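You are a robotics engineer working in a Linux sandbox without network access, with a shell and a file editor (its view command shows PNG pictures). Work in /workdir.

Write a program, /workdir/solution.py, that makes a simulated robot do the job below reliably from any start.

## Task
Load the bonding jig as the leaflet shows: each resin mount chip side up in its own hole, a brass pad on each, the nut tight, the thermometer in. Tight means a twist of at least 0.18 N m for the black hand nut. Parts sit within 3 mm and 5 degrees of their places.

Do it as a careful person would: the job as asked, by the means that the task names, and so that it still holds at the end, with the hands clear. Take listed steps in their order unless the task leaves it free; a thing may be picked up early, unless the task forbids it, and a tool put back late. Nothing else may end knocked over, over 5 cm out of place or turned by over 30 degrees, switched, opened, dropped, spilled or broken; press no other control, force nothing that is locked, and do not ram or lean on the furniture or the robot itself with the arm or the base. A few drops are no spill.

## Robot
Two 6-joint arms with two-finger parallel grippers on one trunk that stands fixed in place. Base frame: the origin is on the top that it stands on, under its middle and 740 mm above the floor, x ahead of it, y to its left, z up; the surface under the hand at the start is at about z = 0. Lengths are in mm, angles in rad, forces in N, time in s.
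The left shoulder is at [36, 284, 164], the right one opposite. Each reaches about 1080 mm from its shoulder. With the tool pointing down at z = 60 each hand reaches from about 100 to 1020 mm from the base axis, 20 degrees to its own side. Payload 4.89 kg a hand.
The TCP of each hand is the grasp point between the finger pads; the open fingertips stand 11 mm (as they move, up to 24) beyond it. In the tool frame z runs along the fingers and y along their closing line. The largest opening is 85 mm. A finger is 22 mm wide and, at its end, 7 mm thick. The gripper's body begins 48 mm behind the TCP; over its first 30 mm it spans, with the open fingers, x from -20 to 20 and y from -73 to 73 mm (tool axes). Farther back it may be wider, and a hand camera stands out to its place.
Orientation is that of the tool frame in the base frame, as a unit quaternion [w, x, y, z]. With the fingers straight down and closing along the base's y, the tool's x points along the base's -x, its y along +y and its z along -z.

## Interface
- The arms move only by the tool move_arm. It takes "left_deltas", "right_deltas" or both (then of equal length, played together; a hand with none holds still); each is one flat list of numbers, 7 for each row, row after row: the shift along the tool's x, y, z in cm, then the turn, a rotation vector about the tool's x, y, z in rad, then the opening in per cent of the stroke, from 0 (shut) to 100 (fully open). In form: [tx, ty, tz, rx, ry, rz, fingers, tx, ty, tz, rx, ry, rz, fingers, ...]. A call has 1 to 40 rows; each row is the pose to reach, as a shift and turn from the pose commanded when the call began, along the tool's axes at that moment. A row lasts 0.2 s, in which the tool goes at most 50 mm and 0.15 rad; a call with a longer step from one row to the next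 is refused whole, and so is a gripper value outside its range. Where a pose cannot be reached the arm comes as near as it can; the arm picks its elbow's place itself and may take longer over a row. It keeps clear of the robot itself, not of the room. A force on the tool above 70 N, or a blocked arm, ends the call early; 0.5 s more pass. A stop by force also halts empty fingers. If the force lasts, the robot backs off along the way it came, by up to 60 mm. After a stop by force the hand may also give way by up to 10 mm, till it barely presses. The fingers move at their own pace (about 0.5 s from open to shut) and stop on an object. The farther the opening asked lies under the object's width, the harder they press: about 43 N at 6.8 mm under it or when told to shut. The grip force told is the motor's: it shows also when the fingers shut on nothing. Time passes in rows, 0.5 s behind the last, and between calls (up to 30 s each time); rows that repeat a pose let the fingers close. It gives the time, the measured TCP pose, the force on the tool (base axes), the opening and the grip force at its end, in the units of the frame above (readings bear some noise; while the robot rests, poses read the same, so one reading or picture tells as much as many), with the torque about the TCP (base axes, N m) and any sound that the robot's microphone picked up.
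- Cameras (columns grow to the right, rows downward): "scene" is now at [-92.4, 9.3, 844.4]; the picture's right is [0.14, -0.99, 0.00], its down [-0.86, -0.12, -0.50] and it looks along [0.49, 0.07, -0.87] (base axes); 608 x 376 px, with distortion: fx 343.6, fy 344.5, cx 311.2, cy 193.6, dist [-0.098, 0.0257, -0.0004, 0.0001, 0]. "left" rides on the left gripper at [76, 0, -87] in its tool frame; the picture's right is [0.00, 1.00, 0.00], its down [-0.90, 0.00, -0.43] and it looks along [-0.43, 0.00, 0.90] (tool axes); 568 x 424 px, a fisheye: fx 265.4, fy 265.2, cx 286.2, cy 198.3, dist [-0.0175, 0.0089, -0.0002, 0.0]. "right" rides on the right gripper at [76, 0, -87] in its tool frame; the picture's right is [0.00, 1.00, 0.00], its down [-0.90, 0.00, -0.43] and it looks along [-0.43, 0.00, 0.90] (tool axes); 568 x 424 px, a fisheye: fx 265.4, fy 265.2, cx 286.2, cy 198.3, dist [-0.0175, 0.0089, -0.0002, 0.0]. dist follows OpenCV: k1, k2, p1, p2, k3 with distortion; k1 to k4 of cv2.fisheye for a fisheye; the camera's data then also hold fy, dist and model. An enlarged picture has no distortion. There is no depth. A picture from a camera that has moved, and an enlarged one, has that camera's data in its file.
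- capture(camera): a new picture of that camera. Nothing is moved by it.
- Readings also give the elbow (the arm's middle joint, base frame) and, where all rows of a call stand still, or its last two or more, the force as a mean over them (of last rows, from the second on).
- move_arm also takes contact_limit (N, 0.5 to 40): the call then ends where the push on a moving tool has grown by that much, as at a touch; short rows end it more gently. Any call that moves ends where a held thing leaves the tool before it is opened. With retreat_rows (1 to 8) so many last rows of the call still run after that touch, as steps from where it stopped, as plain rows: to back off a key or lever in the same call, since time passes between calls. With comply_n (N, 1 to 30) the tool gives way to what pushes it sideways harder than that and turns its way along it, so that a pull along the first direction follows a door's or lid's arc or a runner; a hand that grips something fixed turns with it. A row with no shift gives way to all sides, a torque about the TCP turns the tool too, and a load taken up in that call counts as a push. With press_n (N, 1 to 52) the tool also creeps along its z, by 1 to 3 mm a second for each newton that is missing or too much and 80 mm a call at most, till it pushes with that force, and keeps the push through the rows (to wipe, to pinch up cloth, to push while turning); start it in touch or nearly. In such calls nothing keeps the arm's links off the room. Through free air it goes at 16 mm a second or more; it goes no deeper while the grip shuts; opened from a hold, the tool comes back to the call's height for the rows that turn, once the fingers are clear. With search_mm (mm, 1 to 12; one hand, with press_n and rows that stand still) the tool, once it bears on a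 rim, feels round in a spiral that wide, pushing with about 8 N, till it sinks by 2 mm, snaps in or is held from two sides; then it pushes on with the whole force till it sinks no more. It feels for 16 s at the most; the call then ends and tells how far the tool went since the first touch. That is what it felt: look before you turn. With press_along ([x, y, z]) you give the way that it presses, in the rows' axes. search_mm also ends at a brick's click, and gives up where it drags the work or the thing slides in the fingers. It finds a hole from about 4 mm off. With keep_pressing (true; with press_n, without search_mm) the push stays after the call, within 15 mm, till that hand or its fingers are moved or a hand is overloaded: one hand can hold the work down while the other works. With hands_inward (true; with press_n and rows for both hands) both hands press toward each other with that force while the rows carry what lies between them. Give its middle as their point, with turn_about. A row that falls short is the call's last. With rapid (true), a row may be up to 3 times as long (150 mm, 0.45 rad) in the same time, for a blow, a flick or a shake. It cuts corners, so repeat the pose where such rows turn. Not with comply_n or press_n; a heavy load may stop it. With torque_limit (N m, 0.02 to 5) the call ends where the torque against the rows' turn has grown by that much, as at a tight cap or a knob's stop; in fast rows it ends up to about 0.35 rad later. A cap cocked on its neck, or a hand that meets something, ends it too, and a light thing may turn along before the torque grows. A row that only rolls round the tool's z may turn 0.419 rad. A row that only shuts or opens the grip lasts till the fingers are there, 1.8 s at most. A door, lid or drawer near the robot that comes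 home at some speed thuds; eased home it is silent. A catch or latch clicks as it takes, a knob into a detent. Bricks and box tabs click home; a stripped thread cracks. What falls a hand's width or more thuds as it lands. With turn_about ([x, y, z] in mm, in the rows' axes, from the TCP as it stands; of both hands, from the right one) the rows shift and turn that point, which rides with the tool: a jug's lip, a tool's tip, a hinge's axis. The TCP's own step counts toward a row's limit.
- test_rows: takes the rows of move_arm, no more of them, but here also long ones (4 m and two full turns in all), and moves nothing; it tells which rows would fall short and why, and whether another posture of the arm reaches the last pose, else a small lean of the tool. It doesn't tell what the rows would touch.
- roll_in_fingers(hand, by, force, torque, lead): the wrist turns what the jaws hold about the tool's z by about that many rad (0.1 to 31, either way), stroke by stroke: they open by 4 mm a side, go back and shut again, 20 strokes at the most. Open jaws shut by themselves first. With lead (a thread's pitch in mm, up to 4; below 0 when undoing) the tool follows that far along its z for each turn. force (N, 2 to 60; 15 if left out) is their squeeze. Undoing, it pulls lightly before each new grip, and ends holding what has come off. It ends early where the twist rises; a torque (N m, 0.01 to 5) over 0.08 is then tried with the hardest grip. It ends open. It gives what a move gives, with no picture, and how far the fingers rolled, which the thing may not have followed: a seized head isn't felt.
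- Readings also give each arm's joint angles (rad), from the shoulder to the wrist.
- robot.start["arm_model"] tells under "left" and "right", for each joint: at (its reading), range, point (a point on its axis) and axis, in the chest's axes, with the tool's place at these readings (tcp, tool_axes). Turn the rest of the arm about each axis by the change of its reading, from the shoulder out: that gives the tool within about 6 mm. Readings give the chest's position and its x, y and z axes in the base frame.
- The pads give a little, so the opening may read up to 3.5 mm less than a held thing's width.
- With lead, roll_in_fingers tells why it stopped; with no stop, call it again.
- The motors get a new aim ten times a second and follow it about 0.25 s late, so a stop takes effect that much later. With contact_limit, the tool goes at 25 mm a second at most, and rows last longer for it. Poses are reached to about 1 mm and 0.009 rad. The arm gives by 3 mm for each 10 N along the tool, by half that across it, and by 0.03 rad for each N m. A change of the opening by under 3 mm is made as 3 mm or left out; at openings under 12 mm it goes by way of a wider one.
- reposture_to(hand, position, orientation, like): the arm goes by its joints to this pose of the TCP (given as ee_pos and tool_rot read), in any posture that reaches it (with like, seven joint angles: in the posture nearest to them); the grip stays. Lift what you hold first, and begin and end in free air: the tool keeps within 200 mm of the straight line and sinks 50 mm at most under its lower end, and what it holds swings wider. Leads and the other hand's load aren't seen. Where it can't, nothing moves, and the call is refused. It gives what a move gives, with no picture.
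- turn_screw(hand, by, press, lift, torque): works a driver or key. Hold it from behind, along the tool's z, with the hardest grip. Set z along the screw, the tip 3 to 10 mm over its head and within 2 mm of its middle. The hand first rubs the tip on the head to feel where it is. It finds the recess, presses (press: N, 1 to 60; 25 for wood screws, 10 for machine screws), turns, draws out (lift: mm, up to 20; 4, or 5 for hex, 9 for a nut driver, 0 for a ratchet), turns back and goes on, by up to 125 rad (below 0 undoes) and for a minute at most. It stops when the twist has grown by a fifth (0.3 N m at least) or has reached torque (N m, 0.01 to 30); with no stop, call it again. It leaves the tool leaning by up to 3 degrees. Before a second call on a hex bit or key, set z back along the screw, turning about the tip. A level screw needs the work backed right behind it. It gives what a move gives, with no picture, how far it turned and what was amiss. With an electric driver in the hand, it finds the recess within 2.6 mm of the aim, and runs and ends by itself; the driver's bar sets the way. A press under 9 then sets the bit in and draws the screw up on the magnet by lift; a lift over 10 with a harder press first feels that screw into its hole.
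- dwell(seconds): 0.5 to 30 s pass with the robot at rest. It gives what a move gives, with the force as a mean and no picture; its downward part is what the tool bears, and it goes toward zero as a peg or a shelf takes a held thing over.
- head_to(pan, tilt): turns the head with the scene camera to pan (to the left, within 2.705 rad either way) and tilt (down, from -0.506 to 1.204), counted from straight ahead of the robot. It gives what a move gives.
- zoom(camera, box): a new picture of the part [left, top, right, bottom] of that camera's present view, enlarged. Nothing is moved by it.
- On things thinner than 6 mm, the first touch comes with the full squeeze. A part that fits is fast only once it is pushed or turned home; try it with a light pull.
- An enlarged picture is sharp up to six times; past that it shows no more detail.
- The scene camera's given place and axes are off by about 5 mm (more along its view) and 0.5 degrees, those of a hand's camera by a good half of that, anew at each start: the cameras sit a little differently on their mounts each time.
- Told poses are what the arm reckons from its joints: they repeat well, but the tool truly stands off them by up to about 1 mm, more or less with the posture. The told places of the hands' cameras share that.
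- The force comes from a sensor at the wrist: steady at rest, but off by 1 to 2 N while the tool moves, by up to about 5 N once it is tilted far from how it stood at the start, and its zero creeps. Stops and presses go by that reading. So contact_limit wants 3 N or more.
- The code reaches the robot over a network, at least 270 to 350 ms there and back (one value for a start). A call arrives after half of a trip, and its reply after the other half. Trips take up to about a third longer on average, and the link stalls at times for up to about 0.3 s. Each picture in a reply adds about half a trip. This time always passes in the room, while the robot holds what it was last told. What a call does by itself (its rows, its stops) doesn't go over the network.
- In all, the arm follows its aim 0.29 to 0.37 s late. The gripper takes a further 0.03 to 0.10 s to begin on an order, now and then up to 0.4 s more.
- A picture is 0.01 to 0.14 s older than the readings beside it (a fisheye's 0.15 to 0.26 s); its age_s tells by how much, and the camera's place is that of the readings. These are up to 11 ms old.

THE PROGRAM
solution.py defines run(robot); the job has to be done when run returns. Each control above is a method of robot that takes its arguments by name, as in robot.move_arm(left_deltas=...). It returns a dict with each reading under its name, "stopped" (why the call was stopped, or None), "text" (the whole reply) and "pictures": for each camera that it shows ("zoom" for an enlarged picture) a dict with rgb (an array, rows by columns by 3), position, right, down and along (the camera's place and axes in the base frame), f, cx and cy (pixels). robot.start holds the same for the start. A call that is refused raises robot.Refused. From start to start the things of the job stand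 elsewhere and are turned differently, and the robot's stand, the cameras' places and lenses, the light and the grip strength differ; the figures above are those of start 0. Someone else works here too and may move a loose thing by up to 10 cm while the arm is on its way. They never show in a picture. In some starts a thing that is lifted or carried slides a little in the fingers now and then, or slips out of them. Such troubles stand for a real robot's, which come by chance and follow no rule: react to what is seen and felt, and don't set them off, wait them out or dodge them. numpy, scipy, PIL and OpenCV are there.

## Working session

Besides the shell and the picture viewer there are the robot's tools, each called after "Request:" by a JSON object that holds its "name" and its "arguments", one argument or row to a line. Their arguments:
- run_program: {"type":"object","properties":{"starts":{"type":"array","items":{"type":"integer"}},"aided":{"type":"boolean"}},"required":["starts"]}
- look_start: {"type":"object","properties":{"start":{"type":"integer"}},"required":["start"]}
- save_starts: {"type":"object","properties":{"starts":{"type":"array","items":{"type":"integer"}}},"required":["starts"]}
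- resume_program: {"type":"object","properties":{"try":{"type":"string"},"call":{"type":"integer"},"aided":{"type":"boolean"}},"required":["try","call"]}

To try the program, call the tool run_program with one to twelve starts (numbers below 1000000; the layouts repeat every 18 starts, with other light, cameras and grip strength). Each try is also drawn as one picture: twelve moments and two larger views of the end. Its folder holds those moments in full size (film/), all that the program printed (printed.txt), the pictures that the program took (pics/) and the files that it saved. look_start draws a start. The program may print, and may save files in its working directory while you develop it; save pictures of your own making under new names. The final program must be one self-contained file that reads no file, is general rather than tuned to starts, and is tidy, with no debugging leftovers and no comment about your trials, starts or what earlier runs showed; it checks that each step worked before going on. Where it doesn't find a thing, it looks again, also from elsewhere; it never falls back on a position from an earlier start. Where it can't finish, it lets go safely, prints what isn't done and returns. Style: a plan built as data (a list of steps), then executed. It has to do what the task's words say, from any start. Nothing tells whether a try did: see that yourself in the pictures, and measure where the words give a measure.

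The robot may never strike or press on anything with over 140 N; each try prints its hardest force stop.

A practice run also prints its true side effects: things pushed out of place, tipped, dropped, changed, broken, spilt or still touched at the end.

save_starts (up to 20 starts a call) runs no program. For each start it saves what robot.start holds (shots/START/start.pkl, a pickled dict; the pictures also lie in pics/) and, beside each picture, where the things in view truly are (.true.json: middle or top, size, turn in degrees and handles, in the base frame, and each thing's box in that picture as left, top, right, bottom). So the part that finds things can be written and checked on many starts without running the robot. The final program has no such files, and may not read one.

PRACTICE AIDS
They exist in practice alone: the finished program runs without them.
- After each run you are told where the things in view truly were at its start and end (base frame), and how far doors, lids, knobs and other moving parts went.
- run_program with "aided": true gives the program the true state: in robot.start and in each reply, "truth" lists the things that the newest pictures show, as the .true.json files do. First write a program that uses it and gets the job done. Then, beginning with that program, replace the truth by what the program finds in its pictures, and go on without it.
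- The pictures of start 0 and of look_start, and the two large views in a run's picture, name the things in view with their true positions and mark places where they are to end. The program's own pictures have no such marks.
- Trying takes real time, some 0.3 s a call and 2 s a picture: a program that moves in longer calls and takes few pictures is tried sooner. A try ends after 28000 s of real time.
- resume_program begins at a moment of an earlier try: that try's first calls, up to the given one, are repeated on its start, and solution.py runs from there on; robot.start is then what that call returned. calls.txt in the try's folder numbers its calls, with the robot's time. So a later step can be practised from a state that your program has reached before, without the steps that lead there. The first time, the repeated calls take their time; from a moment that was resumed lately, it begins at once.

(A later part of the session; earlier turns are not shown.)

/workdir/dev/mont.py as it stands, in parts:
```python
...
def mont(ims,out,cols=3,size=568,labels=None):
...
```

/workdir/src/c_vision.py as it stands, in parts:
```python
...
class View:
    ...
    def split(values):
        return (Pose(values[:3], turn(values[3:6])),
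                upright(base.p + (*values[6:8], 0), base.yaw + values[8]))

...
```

```bash
cd /workdir; cat src/b_shapes.py; cat src/c_vision.py
```

```text
# ---------------------------------------------------------------------------------------------
# The kit.  A shape's origin is the middle of its underside, and its z axis points up.

Drum = namedtuple("Drum", "r lo hi chamfer x y", defaults=(0.0, 0.0, 0.0))
Ring = namedtuple("Ring", "r z x y", defaults=(0.0, 0.0))
Box = namedtuple("Box", "lo hi")
Loop = namedtuple("Loop", "corners")

BASE_TOP = 18.0
POST_TOP = 116.0
PIN_AT = (-58.0, 0.0)
WELL_AT = (70.0, -70.0)
WELL_TOP = 48.0
HOLE_CIRCLE = 48.0
HOLES = [np.radians(a) for a in (210, 150, 90, 30, 330, 270)]
TRAY_FLOOR = 8.0
TRAY_RIM = 11.0
THREAD_PITCH = 1.25


def hole_place(number):
    return HOLE_CIRCLE * heading(HOLES[number])


def rectangle(half_x, half_y, z):
    return Loop([(-half_x, -half_y, z), (half_x, -half_y, z), (half_x, half_y, z), (-half_x, half_y, z)])


def polygon(r, sides, z):
    return Loop([r * heading(2 * np.pi * k / sides) + EZ * z for k in range(sides)])


@dataclass(eq=False)
class Shape:
    """Solids, and the further edges that show on them."""
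    drums: list = field(default_factory=list)
    rings: list = field(default_factory=list)
    boxes: list = field(default_factory=list)
    loops: list = field(default_factory=list)
    smooth: bool = True

    @property
    def height(self):
        return max([d.hi for d in self.drums] + [b.hi[2] for b in self.boxes])

    @property
    def radius(self):
        return max([np.hypot(d.x, d.y) + d.r for d in self.drums] + [np.hypot(*b.hi[:2]) for b in self.boxes])


BASE = Shape(
    drums=[Drum(4, BASE_TOP, POST_TOP, 1.2), Drum(3, BASE_TOP, 38, 1.5, *PIN_AT),
           Drum(9, BASE_TOP, WELL_TOP, 0.4, *WELL_AT)],
    rings=[Ring(3.5, WELL_TOP, *WELL_AT)],
    boxes=[Box((-85, -85, 0), (85, 85, BASE_TOP))],
    loops=[rectangle(85, 85, BASE_TOP), rectangle(85, 85, 0)])
DISC = Shape(
    drums=[Drum(69, 0, 10), Drum(13, 10, 26)],
    rings=[Ring(16.5, 10, *hole_place(k)[:2]) for k in range(6)] + [Ring(4.5, 10, *PIN_AT), Ring(4.6, 26)])
MOUNT = Shape(drums=[Drum(15, 0, 20, 0.7)])
PAD = Shape(drums=[Drum(18.5, 0, 13, 0.5), Drum(7, 13, 29, 2)])
PLATE = Shape(
    drums=[Drum(62, 0, 8), Drum(14, 8, 22)],
    rings=[Ring(8.5, 8, *hole_place(k)[:2]) for k in range(6)] + [Ring(4.6, 22)])
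SLEEVE = Shape(drums=[Drum(12, 0, 16)], rings=[Ring(5, 16)])
WASHER = Shape(drums=[Drum(14, 0, 5)], rings=[Ring(5, 5)])
NUT = Shape(drums=[Drum(13, 0, 4), Drum(18.35, 4, 16)], rings=[Ring(4, 16)],
            loops=[polygon(19, 12, 16), polygon(19, 12, 4)], smooth=False)
THERMOMETER = Shape(drums=[Drum(3, 0, 28), Drum(13.5, 28, 39, 0.7)], rings=[Ring(12.2, 39)])


def fingertip(width):
    """How far the fingertips stand beyond the TCP at an opening."""
    return 24.3 - 57.15 * (1 - np.sqrt(1 - ((width / 2 - 5.5) / 57.15) ** 2))


def gripper(width):
    """The hand at an opening, as boxes in the tool frame; the two finger pads come first."""
    tip, inner = fingertip(width), width / 2
    halves = [((-11, inner, tip - 38), (11, inner + 7, tip)),
              ((-7.5, inner + 7, tip - 42), (7.5, inner + 13.5, tip - 6)),
              ((-14, inner - 1, tip - 60), (14, inner + 32, tip - 38))]
    boxes = []
    for lo, hi in halves:
        boxes += [Box(lo, hi), Box((lo[0], -hi[1], lo[2]), (hi[0], -lo[1], hi[2]))]
    links = max(68, inner + 34)
    boxes += [Box((-20, 5, -95), (20, links, tip - 60)), Box((-20, -links, -95), (20, -5, tip - 60)),
              Box((-20, -42, -100), (20, 42, -48)), Box((-38, -38, -200), (38, 38, -97)),
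              Box((-57, -22, -124), (-30, 22, -83)), Box((38, -17, -130), (97, 17, -83))]
    return Shape(boxes=boxes)


Body = namedtuple("Body", "shape pose")


def edges_of(shape, eye, spacing):
    """Points on a shape's edges and outlines as seen from eye (its own frame), with their tangents."""
    points, tangents = [], []

    def add_circle(r, z, x, y):
        a = np.linspace(0, 2 * np.pi, int(np.clip(2 * np.pi * r / spacing, 16, 160)), endpoint=False)
        points.append(np.c_[x + r * np.cos(a), y + r * np.sin(a), np.full(len(a), z)])
        tangents.append(np.c_[-np.sin(a), np.cos(a), 0 * a])

    def add_line(a, b):
        count = int(np.clip(np.linalg.norm(b - a) / spacing, 2, 60))
        points.append(a + (b - a) * ((np.arange(count) + 0.5) / count)[:, None])
        tangents.append(np.tile(unit(b - a), (count, 1)))

    for r, lo, hi, chamfer, x, y in shape.drums if shape.smooth else shape.drums[:1]:
        add_circle(r, lo, x, y)
        add_circle(r, hi - chamfer, x, y)
        if chamfer > 0.6:
            add_circle(r - chamfer, hi, x, y)
        distance = np.hypot(eye[0] - x, eye[1] - y)
        if distance > r:
            for side in (-1, 1):
                at = vec(x, y, 0) + r * heading(np.arctan2(eye[1] - y, eye[0] - x) + side * np.arccos(r / distance))
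                add_line(at + EZ * lo, at + EZ * (hi - chamfer))
    for ring in shape.rings:
        add_circle(*ring)
    for loop in shape.loops:
        corners = np.array(loop.corners, float)
        for a, b in zip(corners, np.roll(corners, -1, 0)):
            add_line(a, b)
    return np.vstack(points), np.vstack(tangents)


def hidden_by(body, points, eye, grow):
    """Which points a body, grown by that much, hides from the eye."""
    start = body.pose.to_local(points)
    way = body.pose.to_local(eye) - start
    way[np.abs(way) < 1e-9] = 1e-9
    hidden = np.zeros(len(points), bool)
    for r, lo, hi, chamfer, x, y in body.shape.drums:
        across = start[:, :2] - (x, y)
        a, b = (way[:, :2] ** 2).sum(1), (across * way[:, :2]).sum(1)
        for radius, top in {(r, hi - chamfer), (r - chamfer, hi)}:
            square = b * b - a * ((across ** 2).sum(1) - (radius + grow) ** 2)
            root = np.sqrt(np.maximum(square, 0))
            t0, t1 = (lo - grow - start[:, 2]) / way[:, 2], (top + grow - start[:, 2]) / way[:, 2]
            enter = np.maximum(np.maximum((-b - root) / a, np.minimum(t0, t1)), 0)
            leave = np.minimum(np.minimum((-b + root) / a, np.maximum(t0, t1)), 0.8)
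            hidden |= (square > 0) & (enter < leave)
    for lo, hi in body.shape.boxes:
        t0, t1 = (np.subtract(lo, grow) - start) / way, (np.add(hi, grow) - start) / way
        hidden |= np.maximum(np.minimum(t0, t1).max(1), 0) < np.minimum(np.maximum(t0, t1).min(1), 0.8)
    return hidden


# ---------------------------------------------------------------------------------------------
# Pictures, and fitting shapes to their edges

def sample(image, uv):
    """Bilinear look-up at an array of pixel places."""
    flat = np.asarray(uv, np.float32).reshape(-1, 2)
    columns = 4096
    padded = np.zeros((-(-len(flat) // columns) * columns, 2), np.float32)
    padded[:len(flat)] = flat
    values = cv2.remap(image, padded.reshape(-1, columns, 2), None, cv2.INTER_LINEAR,
                       borderMode=cv2.BORDER_REPLICATE)
    return values.reshape(len(padded), -1)[:len(flat)].reshape(*np.shape(uv)[:-1], -1)


def camera_pose(picture):
    axes = np.column_stack([picture["right"], picture["down"], picture["along"]])
    u, _, vt = np.linalg.svd(axes)
    return Pose(picture["position"], u @ vt)


def through_lens(lens, local):
    """Pixel places of points given in a camera's frame."""
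    depth = np.maximum(local[..., 2], 1e-3)
    x, y = local[..., 0] / depth, local[..., 1] / depth
    k = lens.get("dist")
    if lens.get("model") == "fisheye":
        off = np.hypot(x, y) + 1e-12
        a = np.arctan(off)
        scale = a * (1 + k[0] * a ** 2 + k[1] * a ** 4 + k[2] * a ** 6 + k[3] * a ** 8) / off
    elif k is not None:
        square = np.minimum(x * x + y * y, 2.0)
        scale = 1 + k[0] * square + k[1] * square ** 2
    else:
        scale = 1.0
    return np.stack([lens["cx"] + lens["f"] * scale * x, lens["cy"] + lens.get("fy", lens["f"]) * scale * y], -1)


class View:
    """A picture with its camera, and the bodies that stand in the camera's way."""

    def __init__(self, picture, mount_error=Pose(), blockers=()):
        self.lens = picture
        self.rgb = np.ascontiguousarray(picture["rgb"])
        self.told = camera_pose(picture)
        self.camera = self.told @ mount_error
        self.blockers = list(blockers)
        self.tone = (255 * ((self.rgb.astype(np.float32) + 6) / 261) ** 0.7).astype(np.float32)
        self.soft = cv2.GaussianBlur(self.tone, (0, 0), 1.0)
        self._directions = {}

    def project(self, points):
        return through_lens(self.lens, self.camera.to_local(points))

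    def shows(self, points, margin=3):
        uv = self.project(points)
        rows, columns = self.rgb.shape[:2]
        return ((self.camera.to_local(points)[..., 2] > 20) & (uv.min(-1) > margin)
                & (uv[..., 0] < columns - 1 - margin) & (uv[..., 1] < rows - 1 - margin))

    def pixel_size(self, point):
        return self.camera.to_local(point)[2] / self.lens["f"]

    def at_height(self, point, z):
        """The point on the same line of sight at another height."""
        way = point - self.camera.p
        return self.camera.p + way * (z - self.camera.p[2]) / way[2]

    def colour(self, points):
        """The median colour at these points."""
        return np.median(sample(self.rgb, self.project(points)).reshape(-1, 3), 0)

    def directions(self, blur):
        if blur not in self._directions:
            self._directions[blur] = edge_directions(self.tone, blur)
        return self._directions[blur]

    def outline(self, body, others=(), spacing=None):
        """The body's edge points that can be seen, in its own frame, with their normals in the picture."""
        eye = self.camera.p
        spacing = spacing or 6 * self.pixel_size(body.pose.p)
        local, tangents = edges_of(body.shape, body.pose.to_local(eye), spacing)
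        points = body.pose.to_world(local)
        along = self.project(points + tangents @ body.pose.R.T * 0.1) - self.project(points)
        seen = self.shows(points) & ~hidden_by(body, points, eye, -0.08)
        seen &= np.linalg.norm(along, axis=1) * self.pixel_size(body.pose.p) > 0.025
        for other in self.blockers:
            seen &= ~hidden_by(other, points, eye, -0.5)
        for other in others:
            seen &= ~hidden_by(other, points, eye, -0.1)
        return local[seen], unit(along[seen]) @ np.array([[0.0, -1.0], [1.0, 0.0]])

    def nearest_edges(self, uv, normals, reach):
        """How far along each normal the likeliest edge lies (px), and how clear it is (0 to 1)."""
        steps = np.arange(-reach - 1.5, reach + 1.6, 0.5)
        line = uv[:, None] + steps[None, :, None] * normals[:, None]
        aside = 2.0 * normals[:, None, ::-1] * (1, -1)
        profile = sum(sample(self.soft, line + k * aside) for k in (-1, 0, 1)) / 3
        slope = np.linalg.norm(profile[:, 4:] - profile[:, :-4], axis=2) / 2
        steps = steps[3:-3]
        before, here, after = slope[:, :-2], slope[:, 1:-1], slope[:, 2:]
        clear = here ** 2 / (here ** 2 + 3.0 ** 2) * ((here >= before) & (here > after))
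        merit = clear * (1 + 0.12 * np.log1p(here)) * np.exp(-(steps / reach) ** 2)
        rows, best = np.arange(len(uv)), merit.argmax(1)
        a, b, c = before[rows, best], here[rows, best], after[rows, best]
        return steps[best] + np.clip(0.25 * (c - a) / np.maximum(2 * b - a - c, 1e-6), -0.25, 0.25), clear[rows, best]


def edge_directions(tone, blur):
    """For each pixel the doubled angle of its colour gradient, as a vector of length 0 to 1."""
    soft = cv2.GaussianBlur(tone, (0, 0), 1.0)
    gx, gy = cv2.Sobel(soft, -1, 1, 0, scale=1 / 8), cv2.Sobel(soft, -1, 0, 1, scale=1 / 8)
    xx, yy, xy = (gx * gx).sum(2), (gy * gy).sum(2), (gx * gy).sum(2)
    directions = np.dstack([xx - yy, 2 * xy]) / (xx + yy + 3.0 ** 2)[..., None]
    return cv2.GaussianBlur(directions, (0, 0), blur)


def doubled(normals):
    return np.stack([normals[..., 0] ** 2 - normals[..., 1] ** 2, 2 * normals[..., 0] * normals[..., 1]], -1)


def best_shift(view, body, others, reach, plane):
    """Slide a body in a plane (two directions) to where its outline matches the picture best."""
    pixel = view.pixel_size(body.pose.p)
    local, normals = view.outline(body, others, max(12 * pixel, body.shape.radius / 12))
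    if len(local) < 8:
        return -1.0, body.pose
    points = body.pose.to_world(local)
    uv = view.project(points)
    rates = np.stack([view.project(points + way) - uv for way in plane])
    step = max(2.5 * pixel, reach / 30)
    ticks = np.arange(-int(reach / step), int(reach / step) + 1) * step
    shifts = np.stack(np.meshgrid(ticks, ticks), -1).reshape(-1, 2)
    shifts = shifts[np.linalg.norm(shifts, axis=1) <= reach]
    found = sample(view.directions(round(0.5 * step / pixel + 0.3)), uv + np.tensordot(shifts, rates, 1))
    scores = (found * doubled(normals)).sum(2).mean(1)
    best = scores.argmax()
    return float(scores[best]), body.pose.shifted(shifts[best] @ np.array(plane))


def solve_edges(places, targets, normals, weights, start, spread, scale):
    """Robust least squares: the parameters that bring places(parameters) onto the edges found."""
    values = np.array(start, float)
    misses = ((places(values) - targets) * normals).sum(1)
    nudges = np.diag(np.minimum(spread, 1e-3))
    rates = np.column_stack([(((places(values + n) - targets) * normals).sum(1) - misses) / n.sum() for n in nudges])
    prior = 1 / np.square(spread)
    change = np.zeros(len(values))
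    for _ in range(5):
        trust = 0.25 * weights / (1 + ((misses + rates @ change) / scale) ** 2) ** 2 / scale ** 2
        change = np.linalg.solve(rates.T @ (rates * trust[:, None]) + np.diag(prior),
                                 -rates.T @ (trust * misses) - prior * values)
    return values + change


Fit = namedtuple("Fit", "pose quality count")
LEVEL = (30, 30, 1e-4, 1e-6, 1e-6, 0.3)
FREE = (30, 30, 10, 0.3, 0.3, 0.3)


def refine(view, body, others=(), spread=LEVEL, axes=np.eye(3), reaches=(7, 5, 3.5, 2.5, 2, 2)):
    """Fit a body to the edges near its outline.  spread: how far it may shift and turn along axes."""
    middle = body.pose.to_world(EZ * body.shape.height / 2)

    def posed(values):
        return body.pose.turned(turn(axes @ values[3:]), middle).shifted(axes @ values[:3])

    values = np.zeros(6)
    for reach in (*reaches, None):
        pose = posed(values)
        local, normals = view.outline(Body(body.shape, pose), others)
        if len(local) < 12:
            return Fit(body.pose, 0.0, 0)
        uv = view.project(pose.to_world(local))
        offsets, clear = view.nearest_edges(uv, normals, reach or 2)
        if reach is None:
            return Fit(pose, float(np.mean(clear * np.exp(-(offsets / 1.5) ** 2))), len(local))
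        values = solve_edges(lambda v: view.project(posed(v).to_world(local)), uv + offsets[:, None] * normals,
                             normals, clear, values, np.array(spread, float), 0.6 * reach)


def locate(view, shape, guesses, reach, others=(), spread=LEVEL, axes=np.eye(3), plane=(EX, EY), keep=3):
    """The best fit of a shape within reach of any of the guessed poses."""
    rough = sorted((best_shift(view, Body(shape, pose), others, reach, plane) for pose in guesses),
                   key=lambda found: -found[0])
    return max((refine(view, Body(shape, pose), others, spread, axes) for _, pose in rough[:keep]),
               key=lambda fit: fit.quality)


def calibrate(views, base):
    """How a hand camera really sits on its mount, from views of the bare base all round."""
    def split(values):
        return (Pose(values[:3], turn(values[3:6])),
                upright(base.p + (*values[6:8], 0), base.yaw + values[8]))

    values = np.zeros(9)
    spread = vec(3, 3, 3, 0.006, 0.006, 0.006, 20, 20, 0.1)
    for reach in (None, 6, 4, 3, 2, 2):
        error, pose = split(values)
        matches = []
        for view in views:
            view.camera = view.told @ error
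            seen_at = pose if reach else locate(view, BASE, [pose], 12, spread=(30, 30, 3, 0.005, 0.005, 0.1)).pose
            local, normals = view.outline(Body(BASE, seen_at))
            uv = view.project(seen_at.to_world(local))
            offsets, clear = view.nearest_edges(uv, normals, reach or 3)
            matches.append((local, uv + offsets[:, None] * normals, normals, clear))

        def places(v):
            error, pose = split(v)
            return np.vstack([through_lens(view.lens, (view.told @ error).to_local(pose.to_world(match[0])))
                              for view, match in zip(views, matches)])

        targets, normals, clear = (np.concatenate([m[k] for m in matches]) for k in (1, 2, 3))
        values = solve_edges(places, targets, normals, clear * (1 if reach else 400), values, spread,
                             0.8 * reach if reach else 20)
    return split(values)
```

```bash
cd /workdir; cat dev/lib.py; cat dev/probe_lib.py; cat dev/p5.py; cat dev/mont.py
```

```text
import glob,pickle,sys
sys.path.insert(0,'/workdir/dev')
for _f in sorted(glob.glob('/workdir/src/*.py')):
    exec(compile(open(_f).read(),_f,'exec'))
from mont import mont
np.set_printoptions(precision=2,suppress=True,linewidth=200)
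def draw(view,bodies,others=(),k=1,im=None,col=(0,255,0)):
    if im is None: im=cv2.resize(view.rgb,None,fx=k,fy=k,interpolation=cv2.INTER_CUBIC)
    for b in bodies:
        l,n=view.outline(b,[o for o in others if o is not b])
        for u in (view.project(b.pose.to_world(l))+.5)*k-.5:
            cv2.circle(im,(int(u[0]*16),int(u[1]*16)),12,col,-1,cv2.LINE_AA,4)
    return im
import numpy as np, json, pickle
from PIL import Image
from scipy.spatial.transform import Rotation as Rot
def Rq(q): return Rot.from_quat([q[1],q[2],q[3],q[0]]).as_matrix()
DOWN=np.diag([-1.,1,-1])
def pose(yaw=0,tilt=0): return Rot.from_euler('z',yaw).as_matrix()@Rot.from_euler('y',tilt).as_matrix()@DOWN
def proj(c,P):
    d=np.array(P,float)-c['position']; x,y,z=d@c['right'],d@c['down'],d@c['along']
    if c.get('model')=='fisheye':
        r=np.hypot(x,y);t=np.arctan2(r,z);k=c['dist'];td=t*(1+k[0]*t**2+k[1]*t**4+k[2]*t**6)
        return c['cx']+c['f']*td*x/r,c['cy']+c['fy']*td*y/r
    x/=z;y/=z;r2=x*x+y*y;k=c.get('dist',[0,0]);s=1+k[0]*r2+k[1]*r2*r2
    return c['cx']+c['f']*x*s,c['cy']+c.get('fy',c['f'])*y*s
class P:
    def __init__(s,robot):
        s.r=robot;s.st=robot.start;s.out={}
        s.cmd={h:(np.array(s.st[h+'_ee_pos']),Rq(s.st[h+'_tool_rot'])) for h in('left','right')}
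        s.g={'left':100,'right':100}
        s.cam0={h:s.st['pictures'][h] for h in('left','right')} if 'left' in s.st['pictures'] else None
    def meas(s,h): return np.array(s.st[h+'_ee_pos']),Rq(s.st[h+'_tool_rot'])
    def go(s,h,p,R=None,g=None,step=35,**kw):
        p0,R0=s.cmd[h];R=R0 if R is None else R;p=np.array(p,float)
        if g is not None:s.g[h]=g
        d=R0.T@(p-p0);rv=Rot.from_matrix(R0.T@R).as_rotvec()
        n=int(max(np.linalg.norm(d)/step,np.linalg.norm(rv)/.13))+1
        rows=[]
        for i in list(range(1,n+1))+[n]:rows+=list(d*i/n/10)+list(rv*i/n)+[s.g[h]]
        s.st=s.r.move_arm(**{h+'_deltas':[float(x) for x in rows]},**kw)
        s.cmd[h]=(p,R)
        pm,Rm=s.meas(h)
        print(h,'go',np.round(p,1),'err',np.round(pm-p,2),np.round(Rot.from_matrix(Rm@R.T).as_rotvec(),4),s.st['stopped'],'F',s.st[h+'_wrist_force'],'w',s.st[h+'_grip_width'],s.st[h+'_grasp_force'])
        if s.st['stopped']:s.cmd[h]=(pm,Rm)
        return s.st
    def shot(s,name,h,at=None,rad=None):
        if at is None: r=s.r.capture(camera=h);pic=r['pictures'][h]
        else:
            p,R=s.meas(h)
            c=dict(s.cam0[h],position=p+R@[76,0,-87],right=R@[0,1,0],down=R@[-.9024,0,-.431],along=R@[-.431,0,.9024])
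            u,v=proj(c,at);k=265*rad/np.linalg.norm(np.array(at)-c['position'])
            r=s.r.zoom(camera=h,box=[int(max(0,u-k)),int(max(0,v-k)),int(min(568,u+k)),int(min(424,v+k))]);pic=r['pictures']['zoom']
        s.out[name]=dict(pic,tcp=s.meas(h)[0],R=s.meas(h)[1],truth=r.get('truth'),hand=h,width=s.st[h+'_grip_width'])
    def save(s): pickle.dump(s.out,open('out.pkl','wb'))
def test(s,h,way):
    p0,R0=s.cmd[h];rows=[]
    for p,R in way:
        rows+=list(R0.T@(np.array(p)-p0)/10)+list(Rot.from_matrix(R0.T@R).as_rotvec())+[100]
    return s.r.test_rows(**{h+'_deltas':[float(x) for x in rows]})
def run(robot):
    s=P(robot);h='left'
    s.go('left',[577,190,400],pose());s.go('right',[630,-280,400],pose());s.go('right',[350,-750,400],pose())
    s.go('left',[400,100,400],pose())
    def around(name,at,dist,rad,views,safe=200):
        at=np.array(at,float)
        for i,(yaw,tilt) in enumerate(views):
            R=pose(yaw,tilt);p=at-R@[5,0,dist]
            s.go(h,[*s.cmd[h][0][:2],safe]);s.go(h,[*p[:2],safe],R);s.go(h,p,R)
            s.shot(f'{name}{i}',h,at,rad)
    around('base',[390,70,30],150,115,[(0,0),(1.6,0),(0,0.3),(-1.6,0),(-3.0,0),(-1.5,-.4),(0,-.5)],230)
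    around('disc',[455,355,18],90,80,[(0,0),(-1.6,-.3),(0,-.4)])
    around('mount',[350,320,18],55,26,[(0,0),(-1.6,-.3)],140)
    around('thermo',[455,230,30],55,28,[(-1.6,-.6),(0,0)],140)
    around('well',[458,2,40],55,22,[(0.6,0)],200)
    around('plate',[465,-118,18],90,72,[(0,0),(1.2,-.3),(0,-.4)])
    around('pad',[354,-180,20],55,28,[(0,0),(1.2,-.4)],140)
    around('nut',[445,-250,16],55,28,[(0,0),(-1.2,-.5)],140)
    around('sleeve',[505,-225,16],55,22,[(0,0),(-1.2,-.4)],140)
    around('washer',[495,-283,11],55,22,[(0,0),(-1.2,-.4)],140)
    s.go(h,[400,-100,300],pose());s.go(h,[400,320,250],pose());s.shot('tray0',h,[390,320,10],170)
    s.go(h,[400,430,60],pose());s.shot('rim0',h,[400,445,10],40)
    s.go(h,[420,520,60],pose(-1.57,-.8));s.shot('rim1',h,[440,455,10],40)
    s.go(h,[400,400,200],pose())
    rng=np.random.default_rng(0);data=[]
    for i in range(260):
        az=rng.uniform(-1.3,.8);rel=rng.uniform(-3,3) if i%2 else rng.choice([-1,1])*rng.uniform(2.2,3.0)
        lean=rng.uniform(-.15,.8) if i%2 else rng.uniform(.1,.9);z=rng.choice([20,40,60,100,150,200,260,330])
        yaw=az+.45+rel;R=pose(yaw,-lean);u=np.array([np.cos(az),np.sin(az),0])
        B=np.array([60,420,z])
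        way=[(B+u*450+[0,0,200-z],pose(yaw*k/3,-lean*k/3)) for k in (1,2,3)]+[(B+u*d,R) for d in range(440,79,-10)]
        r=test(s,h,way);data.append((way,r['text']))
    s.out['reach']=data
    s.save()
    print(' '*3000)
import pickle,sys
from PIL import Image,ImageDraw
def mont(ims,out,cols=3,size=568,labels=None):
    rows=(len(ims)+cols-1)//cols
    W=Image.new('RGB',(size*cols,size*rows))
    for i,m in enumerate(ims):
        m=m if isinstance(m,Image.Image) else Image.fromarray(m)
        k=size/max(m.size); m=m.resize((int(m.size[0]*k),int(m.size[1]*k)),Image.LANCZOS)
        if labels: ImageDraw.Draw(m).text((3,3),str(labels[i]),fill=(255,0,255))
        W.paste(m,((i%cols)*size,(i//cols)*size))
    W.save(out)
if __name__=='__main__':
    o=pickle.load(open(sys.argv[1]+'/out.pkl','rb'))
    ks=sys.argv[4:] or list(o)
    mont([o[k]['rgb'] for k in ks],'/tmp/m.png',int(sys.argv[2]),int(sys.argv[3]),ks)
```

View /workdir/start0/pics/000_scene.png

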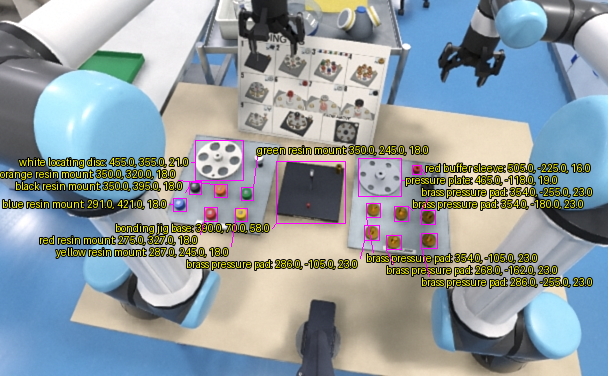

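```bash
cd /workdir; python dev/mont.py runs/005_start0 4 400; python -c "
import pickle
o=pickle.load(open('runs/005_start0/out.pkl','rb')); print(list(o))
s=pickle.load(open('shots/0/start.pkl','rb')); print(s.keys()); print(s['arm_model']); print({k:v for k,v in s['pictures']['left'].items() if k!='rgb'})
import json; 
for t in json.load(open('shots/0/pics/000_scene.true.json')) if False else []: print(t)
"; ls shots/0 shots/0/pics
```

```text
['base_top', 'base_near', 'post_near', 'disc', 'mount', 'thermo', 'base_side', 'post_side', 'pin_side', 'well_side', 'plate', 'pad', 'small', 'pad_side', 'plate_side', 'small_side']
dict_keys(['stopped', 'text', 't', 'left_ee_pos', 'left_tool_rot', 'left_wrist_force', 'left_moment', 'left_grip_width', 'left_grasp_force', 'left_joint angles', 'left_elbow', 'right_ee_pos', 'right_tool_rot', 'right_wrist_force', 'right_moment', 'right_grip_width', 'right_grasp_force', 'right_joint angles', 'right_elbow', 'chest position', 'chest axes', 'head pan, tilt', 'pictures', 'arm_model'])
{'left': {'at': [0.17837, 0.13875, 0.0, 1.48789, 1.627, 1.57062, 0.17837], 'range': [[-2.96706, 2.96706], [-1.65806, 1.95477], [0.0, 0.0], [0.03491, 2.86234], [-1.15192, 4.76475], [-2.96706, 2.96706], [-3.05433, 3.05433]], 'point': [[60.0, 420.0, 0.0], [35.5, 284.2, 0.0], [35.5, 284.2, 0.0], [116.6, 402.7, 420.9], [501.8, 333.3, 399.0], [479.3, 208.3, 399.0], [577.7, 190.5, 299.1]], 'axis': [[0.0, 0.0, -1.0], [0.1774, 0.9841, 0.0], [0.0, 0.0, 0.0], [0.1774, 0.9841, 0.0], [-0.1774, -0.9841, 0.0], [0.9841, -0.1774, 0.0002], [-0.0002, 0.0002, 1.0]], 'slides': [False, False, False, False, False, False, False], 'tcp': [577.7, 190.5, 157.0], 'tool_axes': [[-1.0, -0.0001, -0.0002], [-0.0001, 1.0, -0.0002], [0.0002, -0.0002, -1.0]]}, 'right': {'at': [0.01065, 0.21031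, 0.0, 1.57656, 1.78669, 1.57184, 0.01047], 'range': [[-2.96706, 2.96706], [-1.65806, 1.95477], [0.0, 0.0], [0.03491, 2.86234], [-1.15192, 4.76475], [-2.96706, 2.96706], [-3.05433, 3.05433]], 'point': [[60.0, -420.0, 0.0], [58.5, -282.0, 0.0], [58.5, -282.0, 0.0], [148.7, -412.1, 415.7], [531.5, -408.0, 331.6], [530.2, -281.0, 331.6], [630.1, -280.0, 231.6]], 'axis': [[0.0, 0.0, 1.0], [-0.0107, 0.9999, 0.0], [0.0, 0.0, 0.0], [-0.0107, 0.9999, 0.0], [0.0107, -0.9999, 0.0], [-0.9999, -0.0107, 0.0002], [-0.0002, -0.001, -1.0]], 'slides': [False, False, False, False, False, False, False], 'tcp': [630.1, -280.1, 89.5], 'tool_axes': [[-1.0, -0.0002, 0.0002], [-0.0002, 1.0, -0.001], [-0.0002, -0.001, -1.0]]}}
{'position': array([501.4, 190.5, 409.3]), 'right': array([3.0e-04, 1.0e+00, 1.6e-03]), 'down': array([ 0.9023, -0.001 ,  0.4312]), 'along': array([ 0.4312,  0.0012, -0.9023]), 'f': 265.4, 'cx': 286.2, 'cy': 198.3, 'fy': 265.2, 'dist': array([-0.0175,  0.0089, -0.0002,  0.    ]), 'model': 'fisheye', 'age_s': 0.191}
shots/0:
pics
start.pkl

shots/0/pics:
000_left.json
000_left.png
000_left.true.json
000_right.json
000_right.png
000_right.true.json
000_scene.json
000_scene.png
000_scene.true.json
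```

View /tmp/m.png

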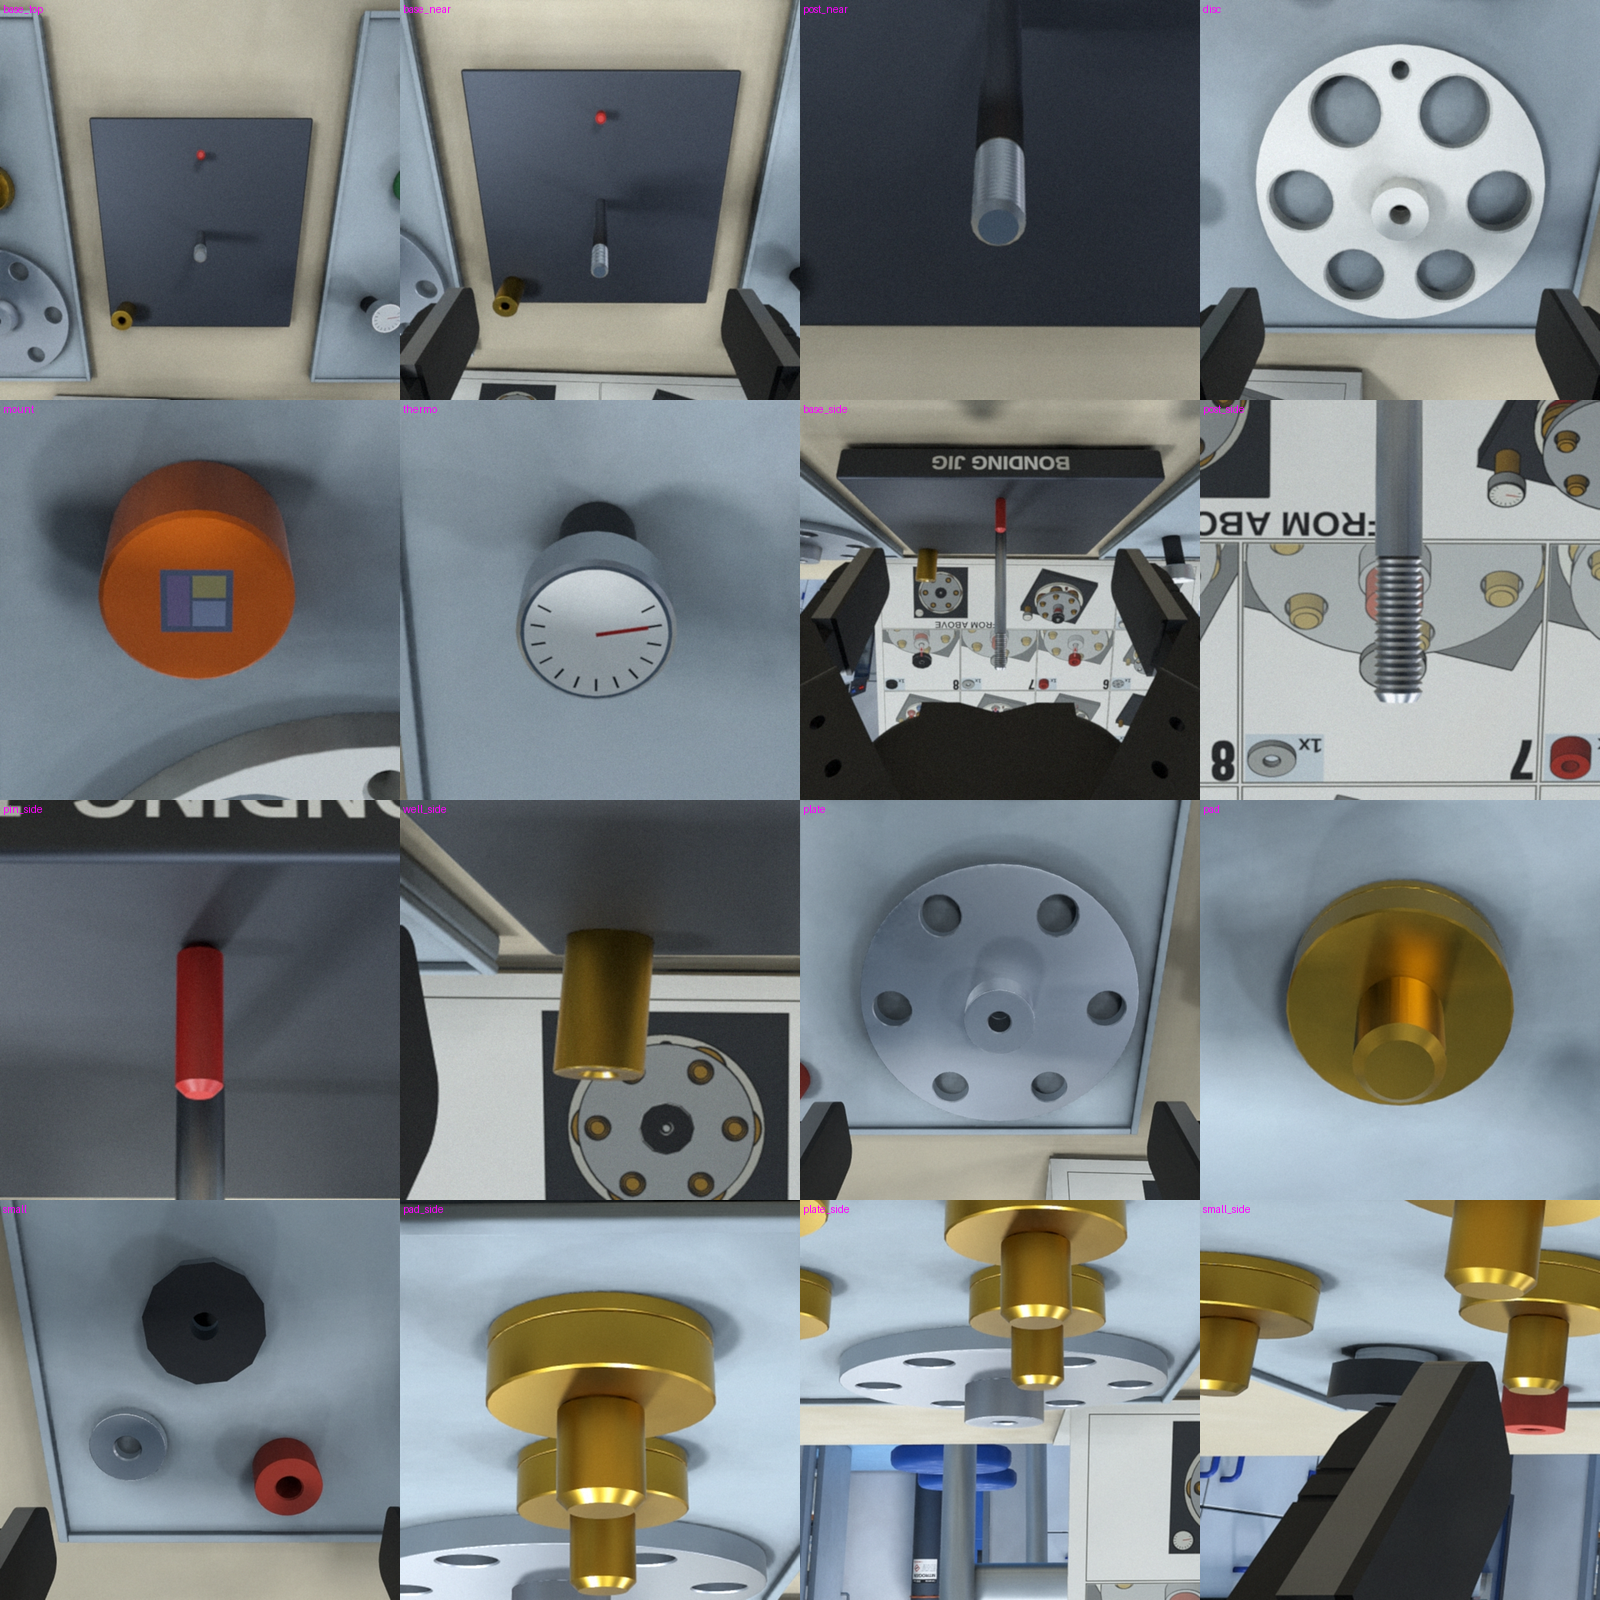

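```bash
cd /workdir; python - <<'E'
import json,pickle,glob
t=json.load(open('shots/0/pics/000_scene.true.json'))
print(type(t), (t if isinstance(t,list) else list(t.items()))[:2])
o=pickle.load(open('runs/006_start1/out.pkl','rb'))
print(o['L']['truth'][:2])
for s in range(18):
    seen={}
    for f in glob.glob(f'shots/{s}/pics/*.true.json'):
        t=json.load(open(f)); t=t if isinstance(t,list) else t['things']
        for x in t:
            c=x.get('centre') or x.get('middle')
            seen[(x['name'],tuple(round(v) for v in c))]=1
    try:
        o=pickle.load(open(f'runs/006_start{s}/out.pkl','rb'))
        for k in o:
            for x in (o[k].get('truth') or []): 
                if not any(n==x['name'] and abs(c[0]-x['centre'][0])+abs(c[1]-x['centre'][1])<20 for n,c in seen): seen[(x['name'],tuple(round(v) for v in x['centre']))]=1
    except FileNotFoundError: pass
    short=lambda n:n.split()[0][:3] if 'mount' in n else n.split()[-1][:4]
    print(s,' '.join(f"{short(n)}{c[0]},{c[1]}" for n,c in sorted(seen)))
E
```

```text
<class 'dict'> [('time_s', 0.0), ('things', [{'name': 'bonding jig base', 'centre': [390.0, 70.0, 58.0], 'size': [170.0, 170.0, 116.0], 'yaw': -90.0, 'tilt': 0, 'foot_top_z': [0.0, 116.0], 'box': [276, 161, 345, 223]}, {'name': 'white locating disc', 'centre': [455.0, 355.0, 21.0], 'size': [138.0, 138.0, 26.0], 'yaw': -90.0, 'tilt': 0, 'foot_top_z': [8.0, 34.0], 'box': [195, 140, 243, 180]}, {'name': 'red resin mount', 'centre': [275.0, 327.0, 18.0], 'size': [30.0, 30.0, 20.0], 'yaw': 100.0, 'tilt': 0, 'foot_top_z': [8.0, 28.0], 'box': [204, 207, 217, 221]}, {'name': 'black resin mount', 'centre': [350.0, 395.0, 18.0], 'size': [30.0, 30.0, 20.0], 'yaw': -90.0, 'tilt': 0, 'foot_top_z': [8.0, 28.0], 'box': [189, 181, 201, 194]}, {'name':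 'yellow resin mount', 'centre': [287.0, 245.0, 18.0], 'size': [30.0, 30.0, 20.0], 'yaw': -90.0, 'tilt': 0, 'foot_top_z': [8.0, 28.0], 'box': [235, 208, 247, 221]}, {'name': 'green resin mount', 'centre': [350.0, 245.0, 18.0], 'size': [30.0, 30.0, 20.0], 'yaw': -90.0, 'tilt': 0, 'foot_top_z': [8.0, 28.0], 'box': [241, 187, 253, 200]}, {'name': 'orange resin mount', 'centre': [350.0, 320.0, 18.0], 'size': [30.0, 30.0, 20.0], 'yaw': -90.0, 'tilt': 0, 'foot_top_z': [8.0, 28.0], 'box': [214, 184, 227, 197]}, {'name': 'blue resin mount', 'centre': [291.0, 421.0, 18.0], 'size': [30.0, 30.0, 20.0], 'yaw': 77.0, 'tilt': 0, 'foot_top_z': [8.0, 28.0], 'box': [173, 198, 186, 211]}, {'name': 'brass pressure pad', 'centre': [354.0, -105.0, 23.0], 'size': [37.0, 37.0, 29.0], 'yaw': -90.0, 'tilt': 0, 'foot_top_z': [8.0, 37.0], 'box': [366, 203, 380, 217]}, {'name': 'brass pressure pad', 'centre': [354.0, -180.0, 23.0], 'size': [37.0, 37.0, 29.0], 'yaw': -90.0, 'tilt': 0, 'foot_top_z': [8.0, 37.0], 'box': [394, 206, 408, 221]}, {'name': 'brass pressure pad', 'centre': [354.0, -255.0, 23.0], 'size': [37.0, 37.0, 29.0], 'yaw': -90.0, 'tilt': 0, 'foot_top_z': [8.0, 37.0], 'box': [421, 210, 435, 224]}, {'name': 'brass pressure pad', 'centre': [286.0, -105.0, 23.0], 'size': [37.0, 37.0, 29.0], 'yaw': -90.0, 'tilt': 0, 'foot_top_z': [8.0, 37.0], 'box': [364, 225, 379, 240]}, {'name': 'brass pressure pad', 'centre': [268.0, -162.0, 23.0], 'size': [37.0, 37.0, 29.0], 'yaw': -56.0, 'tilt': 0, 'foot_top_z': [8.0, 37.0], 'box': [386, 235, 401, 249]}, {'name': 'brass pressure pad', 'centre': [286.0, -255.0, 23.0], 'size': [37.0, 37.0, 29.0], 'yaw': -90.0, 'tilt': 0, 'foot_top_z': [8.0, 37.0], 'box': [421, 233, 437, 248]}, {'name': 'pressure plate', 'centre': [465.0, -118.0, 19.0], 'size': [124.0, 124.0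, 22.0], 'yaw': -90.0, 'tilt': 0, 'foot_top_z': [8.0, 30.0], 'box': [358, 158, 401, 196]}, {'name': 'red buffer sleeve', 'centre': [505.0, -225.0, 16.0], 'size': [24.0, 24.0, 16.0], 'yaw': -90.0, 'tilt': 0, 'foot_top_z': [8.0, 24.0], 'box': [411, 165, 421, 174]}])]
[{'name': 'bonding jig base', 'centre': [290.0, -30.0, 58.0], 'size': [170.0, 170.0, 116.0], 'yaw': -90.0, 'tilt': 0, 'foot_top_z': [0.0, 116.0]}, {'name': 'white locating disc', 'centre': [351.0, 282.0, 21.0], 'size': [138.0, 138.0, 26.0], 'yaw': -167.0, 'tilt': 0, 'foot_top_z': [8.0, 34.0]}]
0 bla350,395 blu291,421 base390,70 pad268,-162 pad286,-255 pad286,-105 pad354,-255 pad354,-180 pad354,-105 gre350,245 ora350,320 plat465,-118 slee505,-225 red275,327 disc455,355 yel287,245
1 bla231,319 blu187,295 base290,-30 pad168,-361 pad186,-205 pad193,-260 pad254,-355 pad254,-280 pad254,-205 gre250,145 ora232,236 plat365,-218 slee449,-424 red187,220 disc351,282 yel187,145
2 bla304,360 blu252,353 base340,20 pad236,-305 pad236,-230 pad236,-155 pad304,-305 pad304,-230 pad304,-155 gre305,210 ora305,285 plat415,-168 slee439,-285 red242,285 disc410,320 yel242,210
3 bla294,434 blu214,445 base340,70 pad226,-193 pad236,-255 pad236,-105 pad304,-236 pad304,-180 pad304,-105 gre210,385 ora286,334 plat415,-118 slee344,-298 red237,320 disc414,379 yel237,245
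4 bla247,482 blu187,445 base290,120 pad186,-205 pad186,-130 pad186,-55 pad254,-205 pad254,-130 pad254,-55 ther355,280 gre250,295 ora250,370 plat365,-68 slee312,-249 red166,369 wash395,-233 disc355,405 yel187,295
5 bla233,355 blu184,329 base290,20 pad186,-305 pad186,-155 pad189,-213 pad254,-305 pad254,-230 pad254,-155 gre250,195 ora233,275 plat365,-168 slee405,-275 red187,270 disc355,305 yel187,195
6 bla288,347 blu237,345 base340,20 pad227,-334 pad236,-155 pad254,-224 pad293,-291 pad304,-230 pad304,-155 gre300,195 ora300,270 plat415,-168 slee455,-275 red237,270 disc405,305 yel237,195
7 bla285,329 blu237,295 base340,-30 pad213,-278 pad236,-355 pad236,-205 pad277,-271 pad304,-355 pad408,-318 gre300,145 ora300,220 plat415,-218 slee455,-325 red225,222 disc405,255 yel237,145
8 bla299,462 blu248,459 base340,120 pad221,-238 pad236,-130 pad236,-55 pad304,-205 pad304,-130 pad304,-55 gre300,295 ora300,370 plat415,-68 slee464,-185 red237,370 disc405,405 yel237,295
9 bla350,445 blu277,482 base390,120 pad290,-208 pad291,-133 pad291,-58 pad359,-134 pad359,-59 pad375,-246 gre350,295 ora350,370 plat470,-73 slee509,-180 red273,351 disc455,405 yel287,295
10 bla300,345 blu248,320 base340,20 pad215,-287 pad236,-230 pad236,-155 pad290,-324 pad304,-155 pad316,-255 gre229,370 ora281,241 plat415,-168 slee455,-275 red217,261 disc417,330 yel237,195
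11 bla335,484 blu224,569 base390,170 pad286,-155 pad286,-80 pad286,-5 pad354,-155 pad354,-80 pad354,-5 gre350,345 ora331,434 plat465,-18 slee505,-125 red281,462 disc455,455 yel287,345
12 bla288,265 blu214,269 base340,-30 pad224,-277 pad236,-205 pad242,-390 pad304,-280 pad304,-205 pad308,-338 gre300,145 ora300,220 plat415,-218 slee357,-394 red237,220 disc403,276 yel237,145
13 bla300,345 blu237,345 base340,20 pad241,-307 pad243,-247 pad243,-172 pad311,-322 pad311,-247 pad311,-172 gre300,195 ora293,278 plat422,-185 slee361,-366 red237,270 disc405,305 yel237,195
14 nut363,-232 bla280,518 blu199,471 base340,120 pad221,-135 pad232,-235 pad236,-55 pad304,-205 pad304,-130 pad304,-55 ther405,280 gre300,295 ora300,370 plat415,-68 slee386,-163 red199,375 wash465,-246 disc405,405 yel237,295
15 bla237,366 blu180,366 base290,20 pad172,-246 pad177,-327 pad186,-155 pad254,-305 pad254,-212 pad254,-155 gre250,195 ora250,270 plat365,-168 slee405,-275 red182,277 disc355,305 yel187,195
16 bla300,445 blu222,473 base340,120 pad221,-242 pad234,-110 pad236,-55 pad288,-235 pad304,-55 pad307,-156 gre300,295 ora290,347 plat415,-68 slee455,-175 red237,370 disc405,405 yel237,295
17 bla300,345 blu226,319 base340,20 pad236,-305 pad236,-155 pad245,-242 pad294,-324 pad304,-230 pad304,-155 gre300,195 ora300,270 plat415,-168 slee455,-275 red237,270 disc405,305 yel237,195
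```

```bash
cd /workdir; python - <<'E'
import sys,pickle
sys.path.insert(0,'dev')
from mont import mont
ims=[];lab=[]
for s in (1,4,9,13):
    o=pickle.load(open(f'runs/006_start{s}/out.pkl','rb'))
    for k in ('scene','L','R'):
        ims.append(o[k]['rgb']);lab.append(f'{s}{k}')
mont(ims,'/tmp/m.png',3,420,lab)
E
```

```text
(no output)
```

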